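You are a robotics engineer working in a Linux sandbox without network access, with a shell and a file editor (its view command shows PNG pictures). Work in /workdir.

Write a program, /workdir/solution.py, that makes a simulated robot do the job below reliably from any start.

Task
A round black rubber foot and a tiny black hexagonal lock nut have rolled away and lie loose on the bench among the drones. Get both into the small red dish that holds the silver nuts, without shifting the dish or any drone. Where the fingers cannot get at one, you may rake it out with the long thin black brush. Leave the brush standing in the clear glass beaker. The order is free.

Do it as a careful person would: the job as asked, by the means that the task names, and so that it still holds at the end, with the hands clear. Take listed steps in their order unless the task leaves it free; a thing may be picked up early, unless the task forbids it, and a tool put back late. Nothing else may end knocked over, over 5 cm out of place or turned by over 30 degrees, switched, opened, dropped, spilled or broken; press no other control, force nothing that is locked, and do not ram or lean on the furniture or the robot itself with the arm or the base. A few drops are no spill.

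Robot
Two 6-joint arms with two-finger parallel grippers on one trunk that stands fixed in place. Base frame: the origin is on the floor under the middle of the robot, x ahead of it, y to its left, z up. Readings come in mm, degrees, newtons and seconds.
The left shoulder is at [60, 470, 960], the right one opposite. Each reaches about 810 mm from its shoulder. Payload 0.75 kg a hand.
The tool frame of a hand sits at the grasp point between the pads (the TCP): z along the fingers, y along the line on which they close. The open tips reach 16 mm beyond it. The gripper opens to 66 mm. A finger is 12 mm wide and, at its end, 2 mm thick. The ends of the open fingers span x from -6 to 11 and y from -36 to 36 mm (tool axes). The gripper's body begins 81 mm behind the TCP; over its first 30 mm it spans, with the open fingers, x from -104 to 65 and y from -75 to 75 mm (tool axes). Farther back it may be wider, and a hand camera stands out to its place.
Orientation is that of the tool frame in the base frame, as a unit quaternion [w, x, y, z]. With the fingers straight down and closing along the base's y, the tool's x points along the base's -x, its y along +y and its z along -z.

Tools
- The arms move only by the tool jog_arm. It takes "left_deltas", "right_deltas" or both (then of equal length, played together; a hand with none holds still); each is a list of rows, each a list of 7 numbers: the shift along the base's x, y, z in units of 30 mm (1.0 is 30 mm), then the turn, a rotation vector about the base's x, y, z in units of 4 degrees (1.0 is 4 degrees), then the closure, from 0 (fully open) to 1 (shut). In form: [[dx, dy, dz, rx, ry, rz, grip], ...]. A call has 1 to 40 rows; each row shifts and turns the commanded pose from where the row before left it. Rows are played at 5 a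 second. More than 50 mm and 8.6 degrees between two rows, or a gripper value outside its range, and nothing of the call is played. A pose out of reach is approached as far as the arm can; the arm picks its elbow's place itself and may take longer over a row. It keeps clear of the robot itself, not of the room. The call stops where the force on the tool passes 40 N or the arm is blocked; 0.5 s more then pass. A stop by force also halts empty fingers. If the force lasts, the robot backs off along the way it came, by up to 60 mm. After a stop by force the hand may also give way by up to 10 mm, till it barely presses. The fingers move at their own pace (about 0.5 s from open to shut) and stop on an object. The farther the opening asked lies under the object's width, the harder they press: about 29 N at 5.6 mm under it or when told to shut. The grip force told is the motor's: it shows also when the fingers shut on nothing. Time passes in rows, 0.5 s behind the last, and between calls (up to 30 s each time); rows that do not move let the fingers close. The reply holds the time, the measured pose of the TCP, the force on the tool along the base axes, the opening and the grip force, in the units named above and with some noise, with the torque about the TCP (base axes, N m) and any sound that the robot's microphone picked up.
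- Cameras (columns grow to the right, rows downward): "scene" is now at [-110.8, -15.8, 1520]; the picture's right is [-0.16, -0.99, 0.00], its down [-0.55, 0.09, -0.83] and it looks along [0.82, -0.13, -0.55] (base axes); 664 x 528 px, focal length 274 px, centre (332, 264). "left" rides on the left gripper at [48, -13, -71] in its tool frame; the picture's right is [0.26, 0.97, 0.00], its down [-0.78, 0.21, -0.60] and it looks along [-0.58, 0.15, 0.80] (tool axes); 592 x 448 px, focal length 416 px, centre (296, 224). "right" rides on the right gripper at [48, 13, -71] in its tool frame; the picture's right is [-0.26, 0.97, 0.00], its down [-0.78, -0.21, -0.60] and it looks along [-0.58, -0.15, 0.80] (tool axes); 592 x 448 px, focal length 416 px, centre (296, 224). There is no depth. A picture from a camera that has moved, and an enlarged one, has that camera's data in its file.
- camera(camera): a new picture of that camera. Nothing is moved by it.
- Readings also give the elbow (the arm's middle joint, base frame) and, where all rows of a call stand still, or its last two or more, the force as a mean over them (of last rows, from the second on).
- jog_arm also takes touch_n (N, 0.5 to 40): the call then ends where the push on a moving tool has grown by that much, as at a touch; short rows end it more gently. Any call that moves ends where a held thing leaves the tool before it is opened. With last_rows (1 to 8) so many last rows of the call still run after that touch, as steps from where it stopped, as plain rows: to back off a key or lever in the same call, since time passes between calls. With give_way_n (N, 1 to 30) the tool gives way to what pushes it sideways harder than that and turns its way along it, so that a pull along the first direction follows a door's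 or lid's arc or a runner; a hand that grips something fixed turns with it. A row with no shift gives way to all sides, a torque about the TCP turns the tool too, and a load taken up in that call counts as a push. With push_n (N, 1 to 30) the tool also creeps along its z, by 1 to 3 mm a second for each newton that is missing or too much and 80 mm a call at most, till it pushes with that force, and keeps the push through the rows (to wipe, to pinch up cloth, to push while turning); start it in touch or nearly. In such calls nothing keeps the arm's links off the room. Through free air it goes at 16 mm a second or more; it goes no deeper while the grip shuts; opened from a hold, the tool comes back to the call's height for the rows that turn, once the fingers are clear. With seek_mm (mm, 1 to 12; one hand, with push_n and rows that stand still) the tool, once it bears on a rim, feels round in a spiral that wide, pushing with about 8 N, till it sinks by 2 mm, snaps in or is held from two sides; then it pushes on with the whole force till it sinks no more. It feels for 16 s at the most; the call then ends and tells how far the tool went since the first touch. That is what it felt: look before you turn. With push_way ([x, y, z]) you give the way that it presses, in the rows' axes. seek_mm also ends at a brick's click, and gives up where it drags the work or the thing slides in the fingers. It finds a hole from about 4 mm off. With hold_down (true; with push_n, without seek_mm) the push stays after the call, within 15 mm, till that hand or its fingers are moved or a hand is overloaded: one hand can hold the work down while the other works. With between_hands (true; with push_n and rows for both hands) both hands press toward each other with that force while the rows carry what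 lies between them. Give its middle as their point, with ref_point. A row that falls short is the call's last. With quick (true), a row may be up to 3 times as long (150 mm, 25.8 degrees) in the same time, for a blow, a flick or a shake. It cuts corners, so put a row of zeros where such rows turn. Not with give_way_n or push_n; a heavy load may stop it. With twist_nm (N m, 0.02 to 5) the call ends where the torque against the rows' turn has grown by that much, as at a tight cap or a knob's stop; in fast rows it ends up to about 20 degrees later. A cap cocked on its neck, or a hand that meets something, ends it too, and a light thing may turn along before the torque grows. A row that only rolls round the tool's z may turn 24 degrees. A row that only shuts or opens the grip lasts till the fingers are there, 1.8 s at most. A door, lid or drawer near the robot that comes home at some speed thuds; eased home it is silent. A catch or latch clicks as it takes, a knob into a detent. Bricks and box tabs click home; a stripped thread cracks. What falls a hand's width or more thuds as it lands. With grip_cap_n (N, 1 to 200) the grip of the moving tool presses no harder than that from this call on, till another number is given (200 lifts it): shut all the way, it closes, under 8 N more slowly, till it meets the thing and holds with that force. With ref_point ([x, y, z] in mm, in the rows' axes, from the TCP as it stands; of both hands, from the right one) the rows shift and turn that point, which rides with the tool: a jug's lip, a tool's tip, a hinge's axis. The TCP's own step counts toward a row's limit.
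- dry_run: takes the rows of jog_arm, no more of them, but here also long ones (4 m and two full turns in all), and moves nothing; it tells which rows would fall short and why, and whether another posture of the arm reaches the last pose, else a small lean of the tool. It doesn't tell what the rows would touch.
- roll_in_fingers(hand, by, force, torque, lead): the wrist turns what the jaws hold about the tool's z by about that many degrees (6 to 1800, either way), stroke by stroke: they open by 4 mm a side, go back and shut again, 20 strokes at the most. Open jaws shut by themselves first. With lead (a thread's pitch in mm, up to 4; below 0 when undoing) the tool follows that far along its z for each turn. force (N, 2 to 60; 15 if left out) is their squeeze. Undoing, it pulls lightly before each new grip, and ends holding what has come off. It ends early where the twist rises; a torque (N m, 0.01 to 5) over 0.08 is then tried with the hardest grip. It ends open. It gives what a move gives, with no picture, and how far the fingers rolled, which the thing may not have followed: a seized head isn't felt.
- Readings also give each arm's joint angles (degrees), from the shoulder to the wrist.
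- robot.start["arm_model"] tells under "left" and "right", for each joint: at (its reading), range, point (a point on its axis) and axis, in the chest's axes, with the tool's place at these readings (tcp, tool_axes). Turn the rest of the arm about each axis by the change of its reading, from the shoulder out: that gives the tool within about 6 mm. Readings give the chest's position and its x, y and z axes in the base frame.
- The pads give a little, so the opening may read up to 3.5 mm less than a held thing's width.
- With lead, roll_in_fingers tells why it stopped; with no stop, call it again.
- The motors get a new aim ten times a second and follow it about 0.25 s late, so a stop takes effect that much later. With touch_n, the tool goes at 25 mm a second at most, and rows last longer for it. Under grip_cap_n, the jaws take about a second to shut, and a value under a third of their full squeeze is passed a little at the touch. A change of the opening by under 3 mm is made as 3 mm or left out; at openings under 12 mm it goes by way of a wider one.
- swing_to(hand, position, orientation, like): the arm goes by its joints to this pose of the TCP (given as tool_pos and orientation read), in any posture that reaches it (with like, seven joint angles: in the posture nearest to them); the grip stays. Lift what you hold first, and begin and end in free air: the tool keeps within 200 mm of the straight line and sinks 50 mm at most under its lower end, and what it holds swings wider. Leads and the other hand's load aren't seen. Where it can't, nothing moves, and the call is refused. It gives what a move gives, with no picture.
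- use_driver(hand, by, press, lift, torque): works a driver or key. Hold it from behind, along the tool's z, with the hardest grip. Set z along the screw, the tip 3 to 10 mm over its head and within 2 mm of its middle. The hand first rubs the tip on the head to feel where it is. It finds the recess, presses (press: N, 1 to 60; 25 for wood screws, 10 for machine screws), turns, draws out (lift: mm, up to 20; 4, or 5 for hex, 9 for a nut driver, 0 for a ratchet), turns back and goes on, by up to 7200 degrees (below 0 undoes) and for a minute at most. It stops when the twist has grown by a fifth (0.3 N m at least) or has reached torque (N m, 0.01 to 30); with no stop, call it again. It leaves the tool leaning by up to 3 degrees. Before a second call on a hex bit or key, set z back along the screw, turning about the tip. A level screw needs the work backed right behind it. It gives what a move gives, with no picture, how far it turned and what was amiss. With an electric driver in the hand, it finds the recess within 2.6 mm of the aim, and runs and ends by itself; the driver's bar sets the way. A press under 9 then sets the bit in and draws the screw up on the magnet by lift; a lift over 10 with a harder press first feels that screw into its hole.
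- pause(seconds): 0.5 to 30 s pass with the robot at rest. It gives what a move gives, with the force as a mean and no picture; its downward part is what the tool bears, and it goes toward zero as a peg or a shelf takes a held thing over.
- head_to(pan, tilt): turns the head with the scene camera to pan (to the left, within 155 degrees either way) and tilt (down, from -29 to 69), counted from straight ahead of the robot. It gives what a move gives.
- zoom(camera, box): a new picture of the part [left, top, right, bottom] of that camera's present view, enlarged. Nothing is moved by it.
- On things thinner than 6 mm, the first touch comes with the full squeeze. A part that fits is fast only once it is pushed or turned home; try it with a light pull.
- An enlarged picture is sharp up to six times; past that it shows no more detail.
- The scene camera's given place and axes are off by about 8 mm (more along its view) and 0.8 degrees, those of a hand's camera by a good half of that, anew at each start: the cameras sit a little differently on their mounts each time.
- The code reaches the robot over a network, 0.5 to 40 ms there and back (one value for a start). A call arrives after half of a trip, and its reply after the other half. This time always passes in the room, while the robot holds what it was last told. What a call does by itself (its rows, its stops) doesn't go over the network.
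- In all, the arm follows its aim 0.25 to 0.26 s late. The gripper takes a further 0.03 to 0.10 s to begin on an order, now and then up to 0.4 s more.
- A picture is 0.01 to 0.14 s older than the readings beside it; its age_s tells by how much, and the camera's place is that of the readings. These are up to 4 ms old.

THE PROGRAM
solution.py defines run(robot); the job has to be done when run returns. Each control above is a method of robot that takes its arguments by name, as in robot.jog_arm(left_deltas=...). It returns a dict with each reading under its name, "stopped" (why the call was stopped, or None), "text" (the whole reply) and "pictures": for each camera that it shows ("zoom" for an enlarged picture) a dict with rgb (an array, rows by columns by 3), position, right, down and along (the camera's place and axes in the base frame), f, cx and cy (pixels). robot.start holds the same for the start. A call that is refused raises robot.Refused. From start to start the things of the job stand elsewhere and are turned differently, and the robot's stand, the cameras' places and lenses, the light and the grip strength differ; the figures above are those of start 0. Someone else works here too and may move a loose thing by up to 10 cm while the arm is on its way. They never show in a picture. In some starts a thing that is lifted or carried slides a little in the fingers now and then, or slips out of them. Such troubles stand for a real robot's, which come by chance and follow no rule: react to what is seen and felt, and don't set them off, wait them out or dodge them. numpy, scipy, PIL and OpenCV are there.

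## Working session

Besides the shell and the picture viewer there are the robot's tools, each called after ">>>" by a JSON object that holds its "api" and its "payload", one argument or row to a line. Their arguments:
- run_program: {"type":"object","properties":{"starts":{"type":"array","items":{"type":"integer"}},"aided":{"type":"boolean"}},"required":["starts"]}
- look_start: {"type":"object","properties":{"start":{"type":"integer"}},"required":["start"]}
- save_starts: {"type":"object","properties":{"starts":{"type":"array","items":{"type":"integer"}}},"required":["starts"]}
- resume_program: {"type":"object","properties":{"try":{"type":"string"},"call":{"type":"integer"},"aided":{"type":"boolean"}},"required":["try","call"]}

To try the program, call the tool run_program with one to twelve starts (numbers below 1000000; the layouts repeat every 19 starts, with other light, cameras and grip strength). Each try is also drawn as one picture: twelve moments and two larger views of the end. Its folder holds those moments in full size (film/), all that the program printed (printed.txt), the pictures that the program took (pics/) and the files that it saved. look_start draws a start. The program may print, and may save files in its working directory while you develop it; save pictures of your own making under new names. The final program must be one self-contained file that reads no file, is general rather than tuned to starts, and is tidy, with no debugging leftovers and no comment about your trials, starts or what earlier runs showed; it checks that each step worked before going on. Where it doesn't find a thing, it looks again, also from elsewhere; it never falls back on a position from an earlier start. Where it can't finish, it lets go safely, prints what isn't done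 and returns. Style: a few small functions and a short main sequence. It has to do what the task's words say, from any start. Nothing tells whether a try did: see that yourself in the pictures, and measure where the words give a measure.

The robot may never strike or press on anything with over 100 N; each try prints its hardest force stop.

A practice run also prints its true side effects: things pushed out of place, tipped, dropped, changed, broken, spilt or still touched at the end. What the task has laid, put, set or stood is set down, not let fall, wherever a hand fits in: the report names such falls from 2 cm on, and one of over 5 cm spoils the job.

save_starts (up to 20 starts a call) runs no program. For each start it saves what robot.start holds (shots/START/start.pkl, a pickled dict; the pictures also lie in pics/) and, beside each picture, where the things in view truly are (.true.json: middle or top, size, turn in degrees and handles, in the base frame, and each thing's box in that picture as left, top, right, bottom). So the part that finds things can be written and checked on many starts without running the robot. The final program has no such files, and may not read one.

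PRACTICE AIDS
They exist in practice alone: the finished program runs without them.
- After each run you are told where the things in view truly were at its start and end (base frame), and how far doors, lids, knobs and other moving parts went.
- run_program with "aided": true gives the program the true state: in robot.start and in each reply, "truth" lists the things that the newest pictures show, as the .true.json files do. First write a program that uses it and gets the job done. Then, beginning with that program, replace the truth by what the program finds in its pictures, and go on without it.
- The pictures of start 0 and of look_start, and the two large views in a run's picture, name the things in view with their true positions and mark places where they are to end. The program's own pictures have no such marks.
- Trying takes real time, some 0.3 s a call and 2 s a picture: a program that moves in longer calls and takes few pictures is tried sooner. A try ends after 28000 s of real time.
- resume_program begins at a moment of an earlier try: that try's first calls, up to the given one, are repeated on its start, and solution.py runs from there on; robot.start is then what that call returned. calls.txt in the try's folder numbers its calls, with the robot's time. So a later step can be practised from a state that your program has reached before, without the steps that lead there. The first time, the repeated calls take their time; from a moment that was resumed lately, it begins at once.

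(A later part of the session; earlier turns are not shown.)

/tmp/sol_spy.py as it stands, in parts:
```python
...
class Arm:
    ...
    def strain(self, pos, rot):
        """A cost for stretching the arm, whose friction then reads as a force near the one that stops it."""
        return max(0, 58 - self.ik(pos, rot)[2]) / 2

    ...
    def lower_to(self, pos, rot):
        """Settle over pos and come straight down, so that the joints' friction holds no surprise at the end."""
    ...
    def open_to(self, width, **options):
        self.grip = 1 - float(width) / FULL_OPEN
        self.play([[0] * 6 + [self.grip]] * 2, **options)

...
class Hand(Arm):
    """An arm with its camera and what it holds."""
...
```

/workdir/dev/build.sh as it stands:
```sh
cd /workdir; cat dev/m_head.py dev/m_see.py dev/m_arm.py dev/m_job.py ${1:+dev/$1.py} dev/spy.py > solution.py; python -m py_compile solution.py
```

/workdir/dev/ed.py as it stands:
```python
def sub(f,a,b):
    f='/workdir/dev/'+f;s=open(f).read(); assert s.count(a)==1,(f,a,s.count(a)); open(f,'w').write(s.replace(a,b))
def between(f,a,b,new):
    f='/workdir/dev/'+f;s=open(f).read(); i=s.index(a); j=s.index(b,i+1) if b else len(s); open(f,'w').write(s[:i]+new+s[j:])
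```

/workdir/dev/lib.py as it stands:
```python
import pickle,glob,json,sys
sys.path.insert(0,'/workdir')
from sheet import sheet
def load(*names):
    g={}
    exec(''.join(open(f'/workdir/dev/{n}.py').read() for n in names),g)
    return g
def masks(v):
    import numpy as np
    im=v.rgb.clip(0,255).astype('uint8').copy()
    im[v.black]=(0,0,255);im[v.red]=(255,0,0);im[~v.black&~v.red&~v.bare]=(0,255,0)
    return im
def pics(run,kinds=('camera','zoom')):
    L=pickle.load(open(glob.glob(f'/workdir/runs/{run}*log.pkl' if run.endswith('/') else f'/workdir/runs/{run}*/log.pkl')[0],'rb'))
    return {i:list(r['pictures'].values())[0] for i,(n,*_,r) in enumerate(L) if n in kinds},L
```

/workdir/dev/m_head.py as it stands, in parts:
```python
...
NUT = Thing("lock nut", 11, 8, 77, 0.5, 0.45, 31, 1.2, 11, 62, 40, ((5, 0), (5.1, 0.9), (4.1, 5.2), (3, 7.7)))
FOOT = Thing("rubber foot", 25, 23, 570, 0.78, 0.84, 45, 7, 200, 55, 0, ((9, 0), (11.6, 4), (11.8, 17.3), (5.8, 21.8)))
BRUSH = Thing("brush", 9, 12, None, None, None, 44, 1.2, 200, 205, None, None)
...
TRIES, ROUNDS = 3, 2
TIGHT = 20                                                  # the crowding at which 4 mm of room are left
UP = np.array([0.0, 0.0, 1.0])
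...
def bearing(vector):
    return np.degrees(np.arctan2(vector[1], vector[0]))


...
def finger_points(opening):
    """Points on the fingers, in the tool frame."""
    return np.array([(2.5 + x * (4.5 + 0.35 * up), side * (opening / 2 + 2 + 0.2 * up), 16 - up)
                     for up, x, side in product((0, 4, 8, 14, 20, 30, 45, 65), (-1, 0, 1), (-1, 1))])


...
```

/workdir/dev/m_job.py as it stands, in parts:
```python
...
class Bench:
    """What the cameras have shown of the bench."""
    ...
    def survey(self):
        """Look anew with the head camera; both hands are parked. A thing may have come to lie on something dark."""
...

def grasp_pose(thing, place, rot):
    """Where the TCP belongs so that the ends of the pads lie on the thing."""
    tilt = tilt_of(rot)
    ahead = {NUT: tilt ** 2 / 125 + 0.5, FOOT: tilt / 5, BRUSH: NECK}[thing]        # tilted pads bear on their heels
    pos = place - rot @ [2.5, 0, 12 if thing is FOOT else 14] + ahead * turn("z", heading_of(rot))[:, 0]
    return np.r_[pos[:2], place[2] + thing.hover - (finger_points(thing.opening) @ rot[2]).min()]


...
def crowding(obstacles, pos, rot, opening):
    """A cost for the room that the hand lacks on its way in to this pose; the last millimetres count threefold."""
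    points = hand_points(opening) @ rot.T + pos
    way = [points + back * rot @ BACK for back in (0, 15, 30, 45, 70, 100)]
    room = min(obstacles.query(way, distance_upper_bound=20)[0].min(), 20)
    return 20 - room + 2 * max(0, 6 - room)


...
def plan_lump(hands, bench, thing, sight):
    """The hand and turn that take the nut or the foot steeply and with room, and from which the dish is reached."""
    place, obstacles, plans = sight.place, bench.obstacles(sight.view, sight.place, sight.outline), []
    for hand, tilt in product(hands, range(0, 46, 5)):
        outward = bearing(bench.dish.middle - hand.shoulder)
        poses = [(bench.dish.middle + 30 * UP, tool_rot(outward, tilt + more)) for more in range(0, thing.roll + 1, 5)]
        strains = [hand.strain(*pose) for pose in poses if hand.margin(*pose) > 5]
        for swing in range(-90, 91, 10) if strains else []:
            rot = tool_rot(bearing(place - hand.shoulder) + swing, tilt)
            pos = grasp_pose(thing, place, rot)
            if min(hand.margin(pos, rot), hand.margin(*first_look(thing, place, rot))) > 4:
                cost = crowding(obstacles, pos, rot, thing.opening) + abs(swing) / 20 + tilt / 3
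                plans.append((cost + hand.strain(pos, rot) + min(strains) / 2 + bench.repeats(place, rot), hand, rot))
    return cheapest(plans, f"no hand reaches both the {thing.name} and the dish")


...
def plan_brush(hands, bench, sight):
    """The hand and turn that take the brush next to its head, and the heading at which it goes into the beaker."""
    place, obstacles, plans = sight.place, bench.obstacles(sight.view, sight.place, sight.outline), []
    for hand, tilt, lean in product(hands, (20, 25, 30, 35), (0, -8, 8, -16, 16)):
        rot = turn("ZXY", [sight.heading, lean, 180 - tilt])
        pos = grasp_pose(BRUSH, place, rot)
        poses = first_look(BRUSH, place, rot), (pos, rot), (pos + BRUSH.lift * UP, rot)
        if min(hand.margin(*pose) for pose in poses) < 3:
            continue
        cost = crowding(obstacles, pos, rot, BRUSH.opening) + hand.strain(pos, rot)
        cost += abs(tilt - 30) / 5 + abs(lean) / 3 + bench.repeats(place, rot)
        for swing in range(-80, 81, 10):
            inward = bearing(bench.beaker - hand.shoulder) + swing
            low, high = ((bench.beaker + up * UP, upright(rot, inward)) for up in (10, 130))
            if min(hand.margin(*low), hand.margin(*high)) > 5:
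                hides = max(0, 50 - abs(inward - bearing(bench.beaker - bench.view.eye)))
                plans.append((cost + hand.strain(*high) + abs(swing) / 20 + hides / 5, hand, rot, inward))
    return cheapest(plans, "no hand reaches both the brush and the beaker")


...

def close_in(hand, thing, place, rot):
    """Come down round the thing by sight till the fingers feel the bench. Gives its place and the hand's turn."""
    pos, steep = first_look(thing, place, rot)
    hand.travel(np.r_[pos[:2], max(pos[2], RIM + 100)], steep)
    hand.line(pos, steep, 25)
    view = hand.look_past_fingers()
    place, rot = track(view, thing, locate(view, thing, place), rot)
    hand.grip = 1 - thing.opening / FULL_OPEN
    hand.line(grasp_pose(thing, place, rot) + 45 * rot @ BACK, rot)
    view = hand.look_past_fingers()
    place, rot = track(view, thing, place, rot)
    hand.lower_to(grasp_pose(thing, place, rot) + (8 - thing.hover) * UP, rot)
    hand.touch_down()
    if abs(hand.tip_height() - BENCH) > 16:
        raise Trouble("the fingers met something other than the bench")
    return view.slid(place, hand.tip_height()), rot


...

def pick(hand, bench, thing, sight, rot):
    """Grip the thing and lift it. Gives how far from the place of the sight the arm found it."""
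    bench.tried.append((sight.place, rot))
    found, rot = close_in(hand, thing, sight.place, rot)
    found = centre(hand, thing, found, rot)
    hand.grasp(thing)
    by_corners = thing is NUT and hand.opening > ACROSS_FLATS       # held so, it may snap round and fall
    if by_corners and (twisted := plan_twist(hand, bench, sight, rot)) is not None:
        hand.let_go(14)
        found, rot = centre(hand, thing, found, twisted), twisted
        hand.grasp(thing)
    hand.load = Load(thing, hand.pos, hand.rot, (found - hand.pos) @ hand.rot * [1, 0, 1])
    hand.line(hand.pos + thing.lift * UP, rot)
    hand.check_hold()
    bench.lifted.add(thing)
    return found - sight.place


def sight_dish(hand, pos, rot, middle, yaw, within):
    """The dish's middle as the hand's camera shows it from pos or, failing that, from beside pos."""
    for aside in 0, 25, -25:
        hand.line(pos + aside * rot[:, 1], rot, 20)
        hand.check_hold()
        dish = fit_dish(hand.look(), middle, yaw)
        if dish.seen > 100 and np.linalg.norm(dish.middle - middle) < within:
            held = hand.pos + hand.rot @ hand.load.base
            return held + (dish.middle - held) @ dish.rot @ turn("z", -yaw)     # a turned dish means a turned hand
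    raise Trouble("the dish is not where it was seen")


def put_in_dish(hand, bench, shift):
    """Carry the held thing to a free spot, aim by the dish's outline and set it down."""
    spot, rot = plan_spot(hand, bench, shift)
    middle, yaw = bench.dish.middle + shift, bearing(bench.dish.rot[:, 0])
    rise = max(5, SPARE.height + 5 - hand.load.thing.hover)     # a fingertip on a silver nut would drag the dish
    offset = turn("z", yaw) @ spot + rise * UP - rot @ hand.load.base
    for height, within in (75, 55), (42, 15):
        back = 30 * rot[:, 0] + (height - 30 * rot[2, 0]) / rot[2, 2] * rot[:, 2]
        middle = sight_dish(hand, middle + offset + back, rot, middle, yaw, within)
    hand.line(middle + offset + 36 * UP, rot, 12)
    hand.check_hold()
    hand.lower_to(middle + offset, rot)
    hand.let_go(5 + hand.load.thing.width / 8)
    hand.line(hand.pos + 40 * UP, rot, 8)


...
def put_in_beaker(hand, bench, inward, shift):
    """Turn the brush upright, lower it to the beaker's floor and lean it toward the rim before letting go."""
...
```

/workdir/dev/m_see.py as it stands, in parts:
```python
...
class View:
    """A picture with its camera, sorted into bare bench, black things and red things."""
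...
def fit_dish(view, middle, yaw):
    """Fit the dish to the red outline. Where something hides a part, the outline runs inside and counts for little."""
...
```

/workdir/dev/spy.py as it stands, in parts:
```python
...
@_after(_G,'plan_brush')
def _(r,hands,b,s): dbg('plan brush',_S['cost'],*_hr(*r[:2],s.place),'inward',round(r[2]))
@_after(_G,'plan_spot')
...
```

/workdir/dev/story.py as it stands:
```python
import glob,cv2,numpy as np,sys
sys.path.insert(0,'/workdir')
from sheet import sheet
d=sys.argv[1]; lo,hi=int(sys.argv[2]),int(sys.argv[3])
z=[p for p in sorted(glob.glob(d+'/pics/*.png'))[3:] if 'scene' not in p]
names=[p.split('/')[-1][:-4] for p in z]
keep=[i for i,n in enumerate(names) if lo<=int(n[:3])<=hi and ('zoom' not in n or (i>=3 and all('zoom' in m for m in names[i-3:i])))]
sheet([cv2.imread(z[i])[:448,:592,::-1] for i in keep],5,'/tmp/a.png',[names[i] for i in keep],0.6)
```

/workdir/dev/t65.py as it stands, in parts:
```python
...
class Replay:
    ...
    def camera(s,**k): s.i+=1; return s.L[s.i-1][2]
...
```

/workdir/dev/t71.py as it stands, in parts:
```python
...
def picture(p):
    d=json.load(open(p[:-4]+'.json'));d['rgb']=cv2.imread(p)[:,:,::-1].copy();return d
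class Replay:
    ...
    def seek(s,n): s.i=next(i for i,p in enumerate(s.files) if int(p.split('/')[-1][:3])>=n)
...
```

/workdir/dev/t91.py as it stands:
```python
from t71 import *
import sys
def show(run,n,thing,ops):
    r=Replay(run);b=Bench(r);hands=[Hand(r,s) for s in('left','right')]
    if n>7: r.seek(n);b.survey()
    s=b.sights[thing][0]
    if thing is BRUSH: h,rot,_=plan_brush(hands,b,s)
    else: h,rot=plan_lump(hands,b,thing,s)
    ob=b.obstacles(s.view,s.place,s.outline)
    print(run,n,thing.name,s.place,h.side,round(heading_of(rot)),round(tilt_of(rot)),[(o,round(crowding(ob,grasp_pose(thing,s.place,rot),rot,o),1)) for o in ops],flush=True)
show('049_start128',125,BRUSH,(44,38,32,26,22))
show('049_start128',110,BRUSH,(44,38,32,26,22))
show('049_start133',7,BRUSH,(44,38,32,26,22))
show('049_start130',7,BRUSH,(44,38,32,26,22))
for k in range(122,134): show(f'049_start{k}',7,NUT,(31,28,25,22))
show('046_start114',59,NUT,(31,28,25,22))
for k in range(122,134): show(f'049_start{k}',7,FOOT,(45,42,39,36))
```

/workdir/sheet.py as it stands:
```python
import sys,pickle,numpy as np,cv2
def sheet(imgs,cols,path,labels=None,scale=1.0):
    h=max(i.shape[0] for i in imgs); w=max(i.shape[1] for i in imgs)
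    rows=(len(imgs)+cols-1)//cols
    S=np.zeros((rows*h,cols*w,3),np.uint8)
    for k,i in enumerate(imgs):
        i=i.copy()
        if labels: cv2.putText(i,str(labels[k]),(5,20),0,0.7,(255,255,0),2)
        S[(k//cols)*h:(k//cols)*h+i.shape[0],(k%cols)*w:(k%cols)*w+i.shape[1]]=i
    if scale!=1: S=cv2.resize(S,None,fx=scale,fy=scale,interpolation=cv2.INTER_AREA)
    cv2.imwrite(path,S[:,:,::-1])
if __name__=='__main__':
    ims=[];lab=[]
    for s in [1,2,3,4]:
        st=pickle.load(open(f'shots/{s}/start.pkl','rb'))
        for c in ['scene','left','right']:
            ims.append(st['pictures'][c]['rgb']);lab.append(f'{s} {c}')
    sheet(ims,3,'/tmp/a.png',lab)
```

View /tmp/a.png

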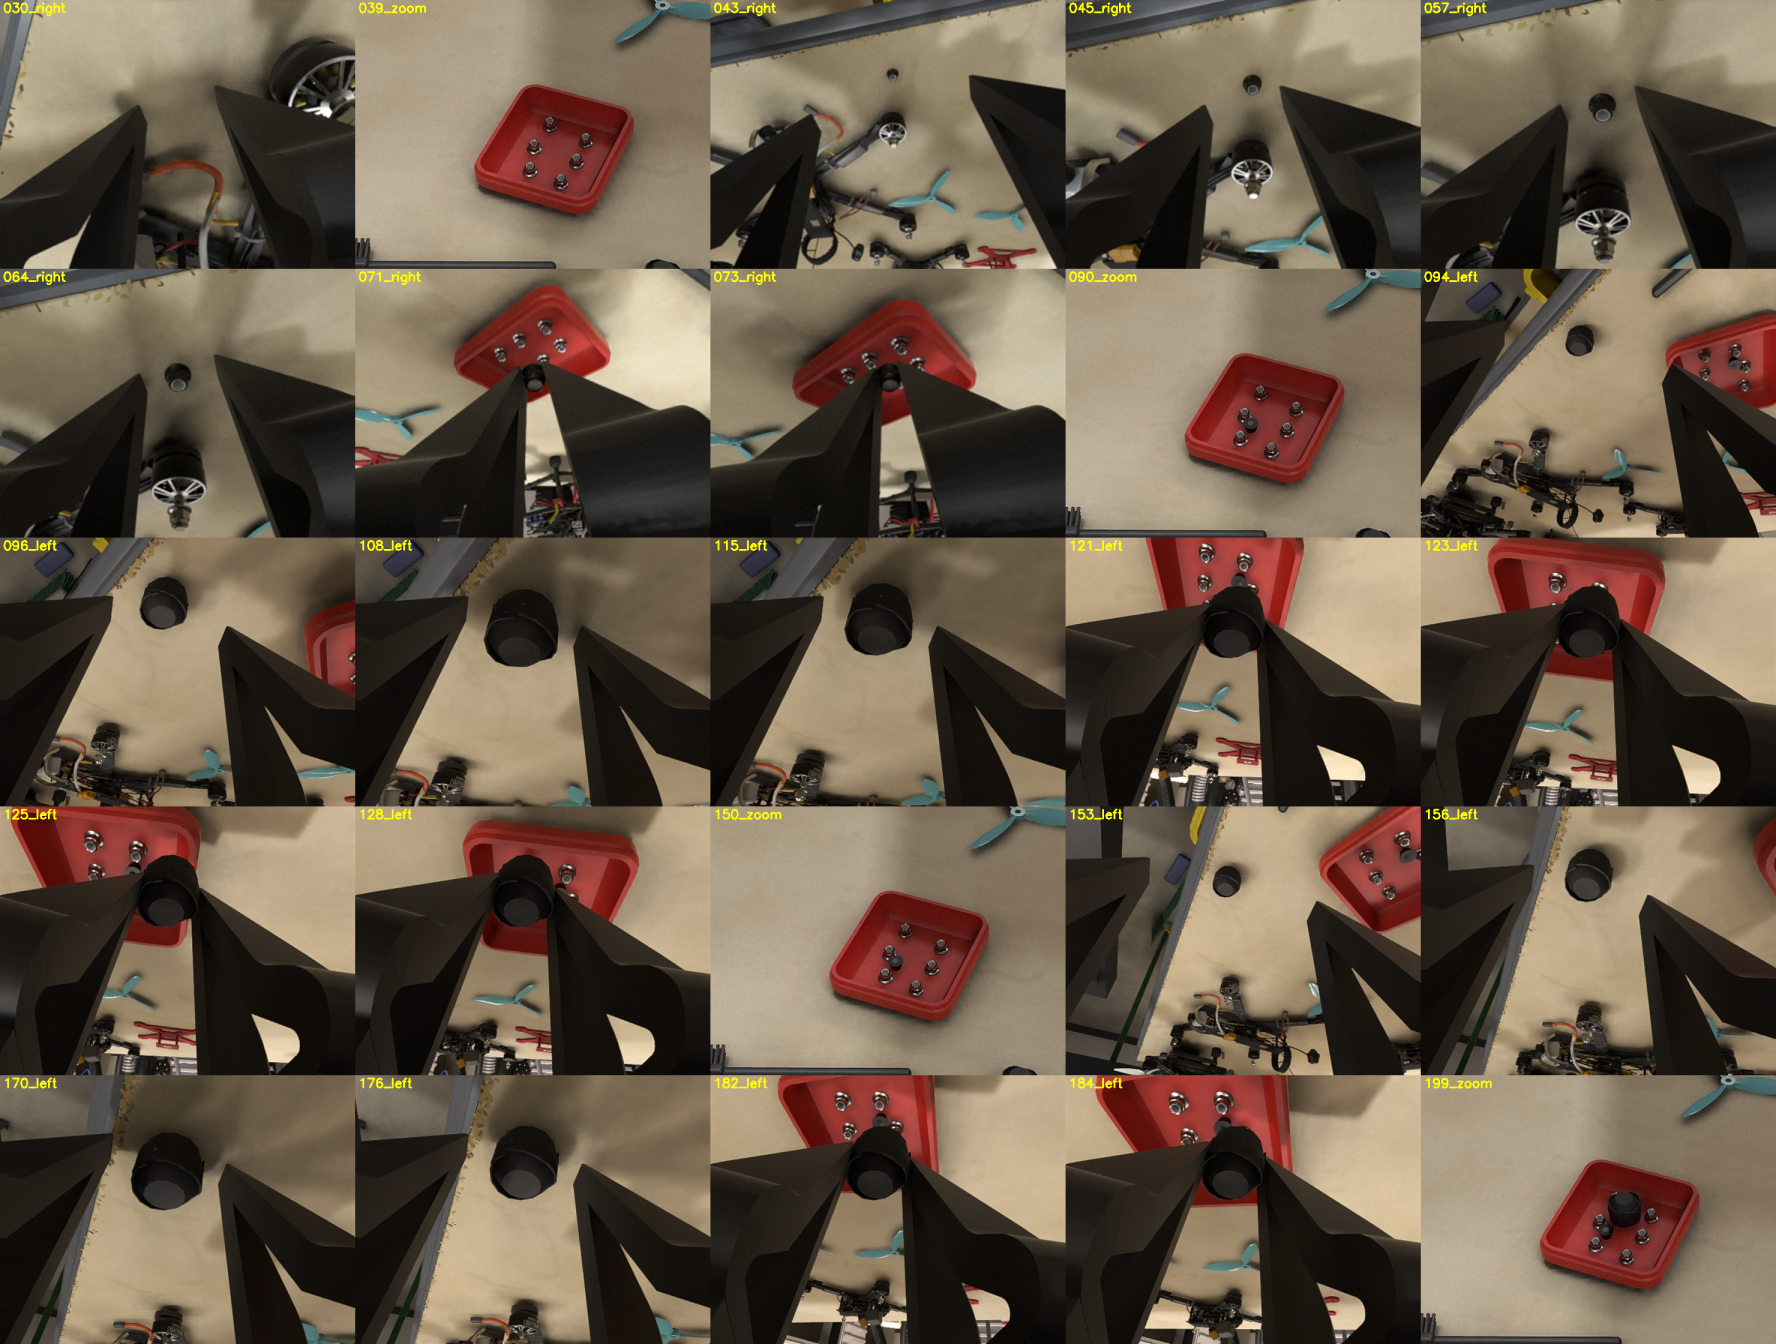

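```bash
cd /workdir/dev; cat > t93.py <<'EOF'
from t71 import *
r=Replay('049_start131');b=Bench(r)
r.seek(86);b.survey();print(b.dish.middle,bearing(b.dish.rot[:,0]))
yaw=bearing(b.dish.rot[:,0])
for n in (121,123,125,128,182,184):
    v=View(picture(f'/workdir/runs/049_start131/pics/{n}_left.png'))
    for sh in ([0,0,0],[-10,0,0],[-20,0,0],[0,10,0],[0,-10,0],[10,0,0]):
        d=fit_dish(v,b.dish.middle+sh,yaw);print(n,sh,d.middle-b.dish.middle,round(d.seen),round(d.misfit,1))
EOF
python t93.py
```

```text
[441.3  26.6 900. ] 158.8876938436248
121 [0, 0, 0] [  1.  -13.6  -1.1] 116 26.6
121 [-10, 0, 0] [-16.2  -6.1  -1.2] 105 27.3
121 [-20, 0, 0] [-16.4  -6.   -1.3] 99 34.8
121 [0, 10, 0] [-16.1  -6.1  -1.2] 107 27.5
121 [0, -10, 0] [  1.  -13.7  -1.1] 117 26.6
121 [10, 0, 0] [  1.  -13.7  -1.1] 120 26.7
123 [0, 0, 0] [ -0.7 -13.6  -1. ] 214 49.8
123 [-10, 0, 0] [ -0.7 -13.6  -1. ] 203 49.5
123 [-20, 0, 0] [ -0.7 -13.6  -1. ] 192 49.1
123 [0, 10, 0] [ -0.7 -13.6  -1. ] 209 49.7
123 [0, -10, 0] [ -0.7 -13.7  -1. ] 222 50.2
123 [10, 0, 0] [ -0.7 -13.7  -1. ] 228 50.4
125 [0, 0, 0] [ -1.2 -12.5  -1.3] 139 54.0
125 [-10, 0, 0] [ -1.2 -12.5  -1.3] 131 53.7
125 [-20, 0, 0] [ -1.2 -12.5  -1.3] 123 53.3
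125 [0, 10, 0] [ -1.2 -12.5  -1.3] 136 53.9
125 [0, -10, 0] [ -1.2 -12.5  -1.3] 141 54.0
125 [10, 0, 0] [ -1.2 -12.5  -1.3] 146 54.2
128 [0, 0, 0] [ -0.2 -14.9  -0.3] 243 60.1
128 [-10, 0, 0] [ -0.2 -14.9  -0.3] 227 58.0
128 [-20, 0, 0] [ -0.2 -14.9  -0.3] 215 57.6
128 [0, 10, 0] [ -0.2 -14.9  -0.3] 233 58.2
128 [0, -10, 0] [ -0.1 -14.9  -0.3] 247 60.3
128 [10, 0, 0] [ -0.1 -14.9  -0.3] 250 60.5
182 [0, 0, 0] [ -0.3 -11.4  -2.5] 121 38.3
182 [-10, 0, 0] [ -0.3 -11.4  -2.3] 117 43.5
182 [-20, 0, 0] [ -0.3 -11.4  -2.3] 111 43.2
182 [0, 10, 0] [ -0.3 -11.4  -2.5] 118 38.2
182 [0, -10, 0] [ -0.3 -11.4  -2.4] 124 38.4
182 [10, 0, 0] [ -0.3 -11.4  -2.4] 125 38.5
184 [0, 0, 0] [ -0.2 -10.8  -2.1] 139 50.6
184 [-10, 0, 0] [ -0.2 -10.8  -2.1] 133 50.2
184 [-20, 0, 0] [ -0.2 -10.9  -2.2] 119 59.2
184 [0, 10, 0] [ -0.2 -10.8  -2.1] 134 50.3
184 [0, -10, 0] [ -0.2 -10.8  -2.1] 144 50.8
184 [10, 0, 0] [ -0.2 -10.8  -2.1] 146 50.9
```

```bash
cd /workdir/dev; python - <<'EOF'
from ed import *
sub('m_job.py','''def grasp_pose(thing, place, rot):
    """Where the TCP belongs so that the ends of the pads lie on the thing."""''','''def grasp_pose(thing, place, rot, opening=0):
    """Where the TCP belongs so that the ends of the pads lie on the thing; the opening counts if the hand leans."""''')
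sub('m_job.py','(finger_points(thing.opening) @ rot[2]).min()]','(finger_points(opening) @ rot[2]).min()]')
sub('m_job.py','''    """The hand and turn that take the brush next to its head, and the heading at which it goes into the beaker."""''',
'''    """The hand, turn and opening that take the brush next to its head, and the heading for going into the beaker."""''')
sub('m_job.py','''        pos = grasp_pose(BRUSH, place, rot)
        poses =''','''        pos = grasp_pose(BRUSH, place, rot, BRUSH.opening)
        poses =''')
sub('m_job.py','''        cost = crowding(obstacles, pos, rot, BRUSH.opening) + hand.strain(pos, rot)
''','''        opening = BRUSH.opening if crowding(obstacles, pos, rot, BRUSH.opening) < TIGHT else BRUSH.width + 14
        cost = crowding(obstacles, pos, rot, opening) + hand.strain(pos, rot)
''')
sub('m_job.py','hides / 5, hand, rot, inward))','hides / 5, hand, rot, opening, inward))')
sub('m_job.py','def close_in(hand, thing, place, rot):','def close_in(hand, thing, place, rot, opening):')
sub('m_job.py','''    hand.lower_to(grasp_pose(thing, place, rot) + (8 - thing.hover) * UP, rot)
''','''    if opening < thing.opening:
        hand.open_to(opening)
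    hand.lower_to(grasp_pose(thing, place, rot, opening) + (8 - thing.hover) * UP, rot)
''')
sub('m_job.py','''        pos = grasp_pose(thing, place, rot)
        if moves == TRIES''','''        pos = grasp_pose(thing, place, rot, hand.opening)
        if moves == TRIES''')
sub('m_job.py','def pick(hand, bench, thing, sight, rot):','def pick(hand, bench, thing, sight, rot, opening):')
sub('m_job.py','close_in(hand, thing, sight.place, rot)','close_in(hand, thing, sight.place, rot, opening)')
sub('m_job.py','''        if thing is BRUSH:
            hand, rot, inward = plan_brush(hands, bench, sight)
        else:
            hand, rot = plan_lump(hands, bench, thing, sight)
        shift = pick(hand, bench, thing, sight, rot)
        if thing is BRUSH:
            put_in_beaker(hand, bench, inward, shift)
        else:
            put_in_dish(hand, bench, shift)
''','''        if thing is BRUSH:
            hand, rot, opening, inward = plan_brush(hands, bench, sight)
            put_in_beaker(hand, bench, inward, pick(hand, bench, thing, sight, rot, opening))
        else:
            hand, rot = plan_lump(hands, bench, thing, sight)
            put_in_dish(hand, bench, pick(hand, bench, thing, sight, rot, thing.opening))
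''')
sub('m_job.py','np.linalg.norm(dish.middle - middle) < within:','np.linalg.norm(dish.middle - middle) < within * dish.seen / 100:')
sub('m_job.py','''    """The dish's middle as the hand's camera shows it from pos or, failing that, from beside pos."""''',
'''    """The dish's middle as seen from pos or from beside it; the more of it shows, the farther off it may be."""''')
sub('m_job.py','(75, 55), (42, 15)','(75, 45), (42, 15)')
sub('spy.py',"'inward',round(r[2]))","'opening',r[2],'inward',round(r[3]))")
EOF
sed -i 's/h,rot,_=plan_brush/h,rot,op,_=plan_brush/' t91.py; cd ..; sh dev/build.sh; awk 'length>120' dev/m_*.py
```

```text
        light = cv2.morphologyEx(cv2.resize(g, None, fx=0.125, fy=0.125, interpolation=cv2.INTER_AREA), cv2.MORPH_CLOSE, disc(14))
```

>>> {"api": "run_program", "payload": {
  "starts": [128,131],
  "aided": true
}}

```text
start 128: the program ran to its end; ended at 174 s after 144 calls; force stops 0; side effects: none; picture: runs/050_start128/film.png
truly, at the start (base frame, mm): rubber foot middle [375.0, -159.0, 911.0], turned -148.0 degrees; nut dish middle [462.0, -17.0, 911.0], turned 26.0 degrees; lock nut middle [360.0, -313.0, 904.0], turned -70.0 degrees; flux brush middle [347.0, 52.0, 906.0], turned -90.0 degrees; lab beaker middle [419.0, 290.0, 947.0], turned 156.0 degrees; propeller nut middle [391.0, -275.0, 938.0], turned -90.0 degrees; long-range drone motor middle [391.0, -275.0, 920.0], turned to 0.0 degrees (shut 0.0, open 360.0); spare nut middle [435.0, -13.0, 906.0], turned 42.0 degrees; spare nut middle [455.0, -1.0, 906.0], turned 75.0 degrees; propeller middle [532.0, -241.0, 904.0], turned 157.0 degrees; long-range drone middle [485.0, -405.0, 945.0], turned -94.0 degrees; calibration key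 middle [605.0, 563.0, 945.0], slid to -0.0 (shut 0.0, open 2.0); propeller nut middle [590.0, -286.0, 938.0], turned -90.0 degrees; screw-on propeller middle [323.0, -525.0, 1000.0], turned -90.0 degrees; long-range drone motor middle [590.0, -286.0, 920.0], turned to 0.0 degrees (shut 0.0, open 360.0); cargo drone motor middle [329.0, -536.0, 987.0], turned to -0.0 degrees (shut 0.0, open 360.0)
truly, at the end (base frame, mm): rubber foot middle [453.0, -26.0, 913.0], turned -149.0 degrees; nut dish middle [462.0, -17.0, 911.0], turned 26.0 degrees; lock nut middle [468.0, -1.0, 906.0], turned 40.0 degrees; flux brush middle [424.0, 269.0, 971.0], turned 110.0 degrees; lab beaker middle [419.0, 290.0, 947.0], turned 156.0 degrees; cargo drone tracking ball middle [362.0, -609.0, 1109.0], turned 178.0 degrees; cargo drone tracking ball middle [361.0, -593.0, 1076.0], turned 178.0 degrees; screw-on propeller middle [323.0, -525.0, 1000.0], turned -90.0 degrees; cargo drone motor middle [329.0, -536.0, 987.0], turned to -0.0 degrees (shut 0.0, open 360.0); propeller nut middle [362.0, -518.0, 938.0], turned -90.0 degrees; long-range drone motor middle [362.0, -518.0, 920.0], turned to 0.0 degrees (shut 0.0, open 360.0); propeller nut middle [391.0, -275.0, 938.0], turned -90.0 degrees; long-range drone motor middle [391.0, -275.0, 920.0], turned to 0.0 degrees (shut 0.0, open 360.0); long-range drone middle [485.0, -405.0, 945.0], turned -94.0 degrees; screw-on propeller middle [535.0, -532.0, 1000.0], turned -90.0 degrees; cargo drone motor middle [541.0, -543.0, 987.0], turned to -0.0 degrees (shut 0.0, open 360.0)
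truly, parts that move: long-range drone motor turns from 0 (shut) to 360 (open) degrees: 0 at the start, 0 to 0 on the way, 0 at the end; calibration key slides from 0 (shut) to 2 (open) mm: -0 at the start, -0 to -0 on the way, -0 at the end; long-range drone motor turns from 0 (shut) to 360 (open) degrees: 0 at the start, 0 to 0 on the way, 0 at the end; cargo drone motor turns from 0 (shut) to 360 (open) degrees: -0 at the start, -0 to -0 on the way, -0 at the end; cargo drone motor turns from 0 (shut) to 360 (open) degrees: -0 at the start, -0 to -0 on the way, -0 at the end; long-range drone motor turns from 0 (shut) to 360 (open) degrees: 0 at the start, 0 to 0 on the way, 0 at the end; cargo drone motor turns from 0 (shut) to 360 (open) degrees: -0 at the start, -0 to -0 on the way, -0 at the end; long-range drone motor turns from 0 (shut) to 360 (open) degrees: 0 at the start, 0 to 0 on the way, 0 at the end

start 131: the program ran to its end; ended at 201 s after 160 calls; force stops 0; side effects: none; picture: runs/050_start131/film.png
truly, at the start (base frame, mm): rubber foot middle [324.0, -52.0, 911.0], turned 154.0 degrees; nut dish middle [447.0, 22.0, 911.0], turned 159.0 degrees; flux brush middle [347.0, 102.0, 906.0], turned -90.0 degrees; lab beaker middle [398.0, 318.0, 947.0], turned -74.0 degrees; cargo drone tracking ball middle [362.0, -559.0, 1109.0], turned 178.0 degrees; cargo drone tracking ball middle [361.0, -543.0, 1076.0], turned 178.0 degrees; screw-on propeller middle [323.0, -475.0, 1000.0], turned -90.0 degrees; cargo drone motor middle [329.0, -486.0, 987.0], turned to -0.0 degrees (shut 0.0, open 360.0); propeller nut middle [362.0, -468.0, 938.0], turned -90.0 degrees; long-range drone motor middle [362.0, -468.0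, 920.0], turned to 0.0 degrees (shut 0.0, open 360.0); cargo drone middle [439.0, -628.0, 1000.0], turned 178.0 degrees; screw-on propeller middle [535.0, -482.0, 1000.0], turned -90.0 degrees; cargo drone motor middle [541.0, -493.0, 987.0], turned to -0.0 degrees (shut 0.0, open 360.0); long-range drone middle [485.0, -355.0, 945.0], turned -94.0 degrees; cargo drone tracking ball middle [567.0, -586.0, 1000.0], turned 178.0 degrees; screw-on propeller middle [310.0, -770.0, 1000.0], turned -90.0 degrees
truly, at the end (base frame, mm): rubber foot middle [463.0, 19.0, 913.0], turned -177.0 degrees; nut dish middle [447.0, 22.0, 911.0], turned 159.0 degrees; lock nut middle [443.0, 30.0, 906.0], turned 127.0 degrees; flux brush middle [415.0, 299.0, 972.0], turned 149.0 degrees; lab beaker middle [397.0, 318.0, 947.0], turned -74.0 degrees; cargo drone tracking ball middle [362.0, -559.0, 1109.0], turned 178.0 degrees; cargo drone tracking ball middle [361.0, -543.0, 1076.0], turned 178.0 degrees; screw-on propeller middle [323.0, -475.0, 1000.0], turned -90.0 degrees; cargo drone motor middle [329.0, -486.0, 987.0], turned to -0.0 degrees (shut 0.0, open 360.0); propeller nut middle [362.0, -468.0, 938.0], turned -90.0 degrees; long-range drone motor middle [362.0, -468.0, 920.0], turned to 0.0 degrees (shut 0.0, open 360.0); cargo drone middle [439.0, -628.0, 1000.0], turned 178.0 degrees; screw-on propeller middle [535.0, -482.0, 1000.0], turned -90.0 degrees; cargo drone motor middle [541.0, -493.0, 987.0], turned to -0.0 degrees (shut 0.0, open 360.0); propeller nut middle [391.0, -225.0, 938.0], turned -90.0 degrees; long-range drone middle [485.0, -355.0, 945.0], turned -94.0 degrees
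truly, parts that move: cargo drone motor turns from 0 (shut) to 360 (open) degrees: -0 at the start, -0 to -0 on the way, -0 at the end; long-range drone motor turns from 0 (shut) to 360 (open) degrees: 0 at the start, 0 to 0 on the way, 0 at the end; cargo drone motor turns from 0 (shut) to 360 (open) degrees: -0 at the start, -0 to -0 on the way, -0 at the end; long-range drone motor turns from 0 (shut) to 360 (open) degrees: 0 at the start, 0 to 0 on the way, 0 at the end; long-range drone motor turns from 0 (shut) to 360 (open) degrees: 0 at the start, 0 to 0 on the way, 0 at the end; cargo drone motor turns from 0 (shut) to 360 (open) degrees: -0 at the start, -0 to -0 on the way, -0 at the end; long-range drone motor turns from 0 (shut) to 360 (open) degrees: 0 at the start, 0 to 0 on the way, 0 at the end; box clasp turns from 0 (shut) to 120 (open) degrees: 0 at the start, 0 to 0 on the way, 0 at the end
```

```bash
cd /workdir; cat > dev/only.py <<'EOF'

_init=Bench.__init__
def _new(b,robot):
    _init(b,robot);b.placed|={NUT,FOOT}
Bench.__init__=_new
_hinit=Hand.__init__
def _hnew(h,robot,side):
    robot.start.setdefault('pictures',{})[side]=robot.camera(camera=side)['pictures'][side]
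    _hinit(h,robot,side)
Hand.__init__=_hnew
EOF
sh dev/build.sh only; grep -h "Trouble\|plan brush" runs/050*/dev.txt
```

```text
[95 112] plan brush 1.0 left tilt 30 swing -37 elbow 107 opening 44 inward -48
[108 136] plan brush 1.5 left tilt 25 swing -41 elbow 113 opening 44 inward -34
```

>>> {"api": "resume_program", "payload": {
  "try": "049_start128",
  "call": 105,
  "aided": true
}}

```text
start 128: the program ran to its end; ended at 213 s after 76 calls; force stops 0; side effects: spare nut tipped; flux brush is still touched; picture: runs/051_start128/film.png
truly, at the start (base frame, mm): rubber foot middle [375.0, -159.0, 911.0], turned -148.0 degrees; nut dish middle [462.0, -17.0, 911.0], turned 26.0 degrees; lock nut middle [360.0, -313.0, 904.0], turned -70.0 degrees; flux brush middle [347.0, 52.0, 906.0], turned -90.0 degrees; lab beaker middle [419.0, 290.0, 947.0], turned 156.0 degrees; propeller nut middle [391.0, -275.0, 938.0], turned -90.0 degrees; long-range drone motor middle [391.0, -275.0, 920.0], turned to 0.0 degrees (shut 0.0, open 360.0); spare nut middle [435.0, -13.0, 906.0], turned 42.0 degrees; spare nut middle [455.0, -1.0, 906.0], turned 75.0 degrees; propeller middle [532.0, -241.0, 904.0], turned 157.0 degrees; long-range drone middle [485.0, -405.0, 945.0], turned -94.0 degrees; calibration key middle [605.0, 563.0, 945.0], slid to -0.0 (shut 0.0, open 2.0); propeller nut middle [590.0, -286.0, 938.0], turned -90.0 degrees; screw-on propeller middle [323.0, -525.0, 1000.0], turned -90.0 degrees; long-range drone motor middle [590.0, -286.0, 920.0], turned to 0.0 degrees (shut 0.0, open 360.0); cargo drone motor middle [329.0, -536.0, 987.0], turned to -0.0 degrees (shut 0.0, open 360.0)
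truly, at the end (base frame, mm): rubber foot middle [427.0, -43.0, 913.0], turned -129.0 degrees; nut dish middle [453.0, -25.0, 911.0], turned 29.0 degrees; lock nut middle [428.0, -27.0, 906.0], turned 59.0 degrees; flux brush middle [386.0, -39.0, 906.0], turned -96.0 degrees; lab beaker middle [419.0, 290.0, 947.0], turned 156.0 degrees; spare nut middle [408.0, -13.0, 906.0], turned 172.0 degrees; spare nut middle [418.0, -23.0, 906.0], turned 75.0 degrees; spare nut middle [412.0, -31.0, 906.0], turned 57.0 degrees; spare nut middle [426.0, -59.0, 906.0], turned 62.0 degrees; spare nut middle [444.0, -49.0, 906.0], turned 24.0 degrees; spare nut middle [437.0, -57.0, 906.0], turned 49.0 degrees; cargo drone tracking ball middle [362.0, -609.0, 1109.0], turned 178.0 degrees; cargo drone tracking ball middle [361.0, -593.0, 1076.0], turned 178.0 degrees; propeller middle [613.0, -110.0, 904.0], turned 142.0 degrees; screw-on propeller middle [323.0, -525.0, 1000.0], turned -90.0 degrees; long-range drone motor middle [391.0, -275.0, 920.0], turned to 0.0 degrees (shut 0.0, open 360.0)
truly, parts that move: long-range drone motor turns from 0 (shut) to 360 (open) degrees: 0 at the start, 0 to 0 on the way, 0 at the end; calibration key slides from 0 (shut) to 2 (open) mm: -0 at the start, -0 to -0 on the way, -0 at the end; long-range drone motor turns from 0 (shut) to 360 (open) degrees: 0 at the start, 0 to 0 on the way, 0 at the end; cargo drone motor turns from 0 (shut) to 360 (open) degrees: -0 at the start, -0 to -0 on the way, -0 at the end; cargo drone motor turns from 0 (shut) to 360 (open) degrees: -0 at the start, -0 to -0 on the way, -0 at the end; long-range drone motor turns from 0 (shut) to 360 (open) degrees: 0 at the start, 0 to 0 on the way, 0 at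 the end; cargo drone motor turns from 0 (shut) to 360 (open) degrees: -0 at the start, -0 to -0 on the way, -0 at the end; long-range drone motor turns from 0 (shut) to 360 (open) degrees: 0 at the start, 0 to 0 on the way, 0 at the end
```

```bash
cd /workdir; cut -c1-260 runs/051_start128/dev.txt; python dev/story.py runs/051_start128 0 400; ls runs/051_start128/pics | grep png | tr '\n' ' '
```

```text
[12 134] contents r(-10,-5) l(12,3) s(-21,15) s(1,17) s(25,13) s(-27,-17) s(22,-13)
[12 134] bench scene beaker [408. 285. 995.] dish (([450.9, -18.1]), 299) sights [[], [], [[372.0, 9.0]]] placed []
[12 134] plan brush 25.9 left tilt 36 swing -39 elbow 89 opening 23 inward -38
[15 140] mount [ 44.4 -15.3 -69.4]
[15 140] locate brush [16.9 -6.1  0. ] ('true', [385.0, -38.0, 906.0], 90, ([ 4.3, 40.7, -6. ]))
[15 140] track [0. 0. 0.] 1.6
[17 143] mount [ 44.  -15.3 -69.7]
[17 143] track [ 2.5 -3.7  0. ] -7.9
[24 151] touch 913.8 [-6.8, 7.7, 5.7] 
[29 157] centred 913.8 [ 0.9  0.  -0.6]
Trouble: the fingers missed the brush
[39 166] contents r(-10,-5) l(11,4) s(-22,15) s(2,17) s(-27,-17) s(18,29)
[39 166] bench scene beaker [408. 285. 995.] dish (([452.3, -18.8]), 297) sights [[], [], [[376.0, 9.0]]] placed ['l', 'r']
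[39 166] plan brush 37.0 left tilt 36 swing -40 elbow 88 opening 23 inward -38
[42 172] mount [ 44.  -15.3 -69.7]
[42 172] locate brush [23.3 -6.8  0. ] ('true', [388.0, -39.0, 906.0], 90, ([11.6, 41.1, -6. ]))
[42 172] track [0. 0. 0.] -4.2
[44 175] mount [ 44.4 -14.8 -69.4]
[44 175] track [ 6.7 -7.4  0. ] -13.2
[54 186] touch 904.1 [-7.8, 8.5, 4.0] 
[69 201] centred 904.1 [ 0.1 -0.1 -1.1]
[75 212] grasped brush 12.5 32.9
Trouble: the left arm cannot reach there
Trouble: the left arm cannot reach there
Trouble: the left arm cannot reach there
Trouble: the left arm cannot reach there
[75 212] letting go brush 12.5 ('brush-beaker', ([ -33., -329.,  -41.]), [898.0, 914.0], 'tilt', 90, 'beaker', [419.0, 290.0, 947.0], 0)
Not done: brush
127_left.png 128_right.png 134_scene.png 135_zoom.png 136_zoom.png 137_zoom.png 138_zoom.png 141_left.png 144_left.png 164_scene.png 165_zoom.png 166_zoom.png 167_zoom.png 168_zoom.png 171_left.png 174_left.png 
```

View /workdir/runs/051_start128/film.png

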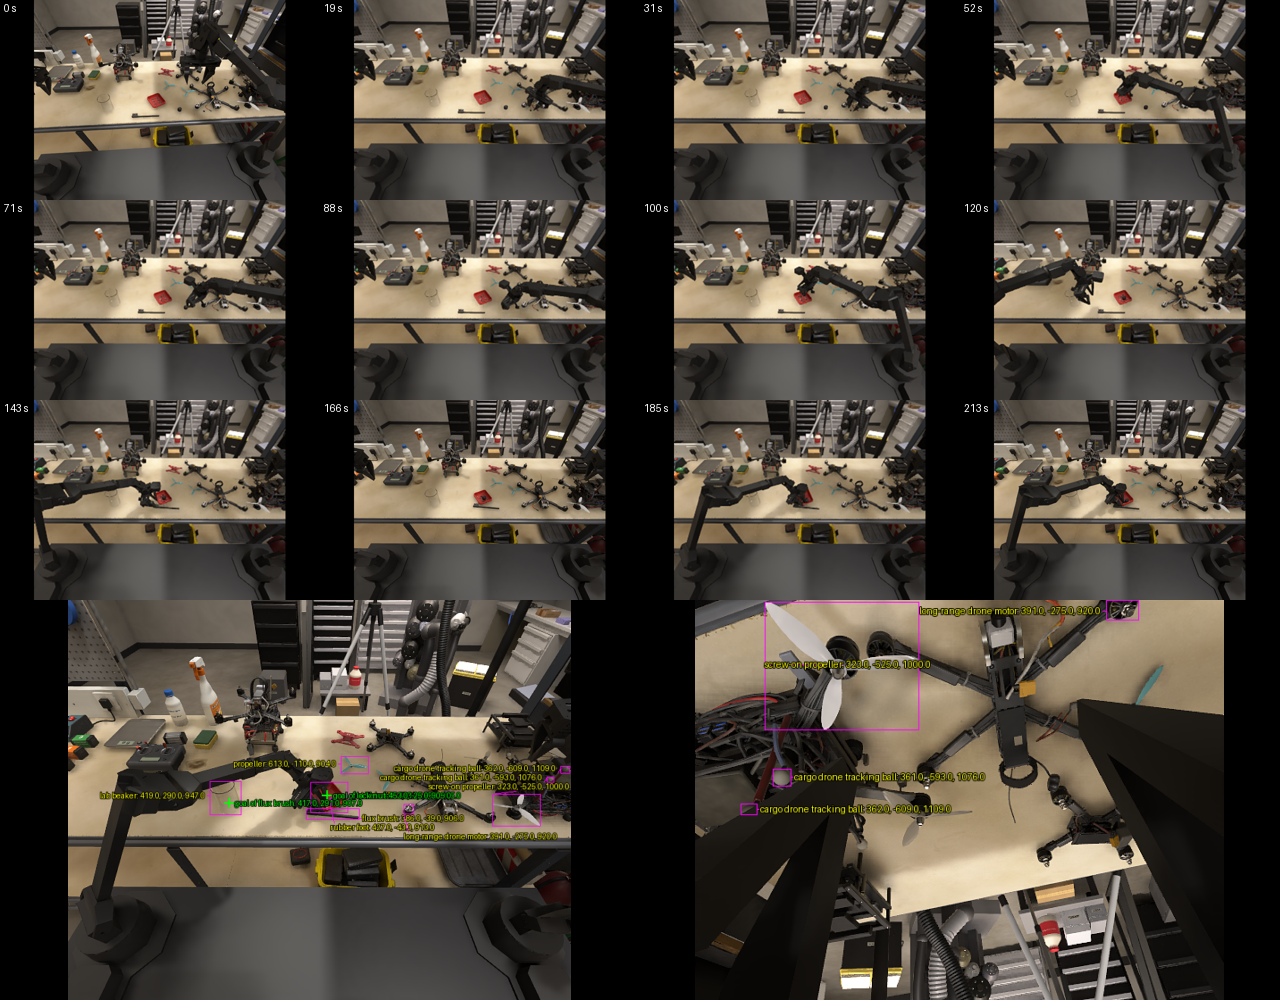

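```bash
cd /workdir; grep "plan brush" runs/0[34]*/dev.txt | awk '{print $8}' | sort | uniq -c; grep "plan brush" runs/0[34]*/dev.txt | awk '$5>6' | cut -c1-120; grep -n "heading_of\|tilt_of" dev/m_head.py dev/m_see.py dev/m_arm.py dev/m_job.py | cut -c1-170; python dev/story.py runs/051_start128 130 180
```

```text
      2 20
      1 21
     16 25
      2 26
      1 29
     75 30
      5 31
      4 34
      3 35
      1 36
runs/030_start12/dev.txt:[92 108] plan brush 24.1 left tilt 26 swing -33 elbow 107 inward -49
runs/030_start27/dev.txt:[121 138] plan brush 7.2 left tilt 29 swing -38 elbow 104 inward -37
runs/032_start46/dev.txt:[105 130] plan brush 6.1 left tilt 34 swing -43 elbow 118 inward -39
runs/033_start50/dev.txt:[117 135] plan brush 24.2 left tilt 21 swing -33 elbow 102 inward -49
runs/034_start62/dev.txt:[191 247] plan brush 25.3 left tilt 36 swing -33 elbow 101 inward -28
runs/035_start69/dev.txt:[93 110] plan brush 19.1 left tilt 25 swing -29 elbow 107 inward -38
runs/036_start88/dev.txt:[94 113] plan brush 11.6 left tilt 25 swing -31 elbow 107 inward -35
dev/m_head.py:75:def heading_of(rot):
dev/m_head.py:79:def tilt_of(rot):
dev/m_job.py:87:    tilt = tilt_of(rot)
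dev/m_job.py:89:    pos = place - rot @ [2.5, 0, 12 if thing is FOOT else 14] + ahead * turn("z", heading_of(rot))[:, 0]
dev/m_job.py:102:    return turn("ZY", [heading + 180, 90]) @ turn("z", -heading_of(rot)) @ rot
dev/m_job.py:166:        rot = tool_rot(bearing(dish.middle - hand.shoulder) + swing, tilt_of(picked) + more)
dev/m_job.py:227:        return sight.place, turn("z", sight.heading - heading_of(rot)) @ rot
dev/m_job.py:329:    tip = base + (HANDLE * turn("z", heading_of(picked))[:, 0] + 6 * UP) @ picked * [1, 0, 1]
```

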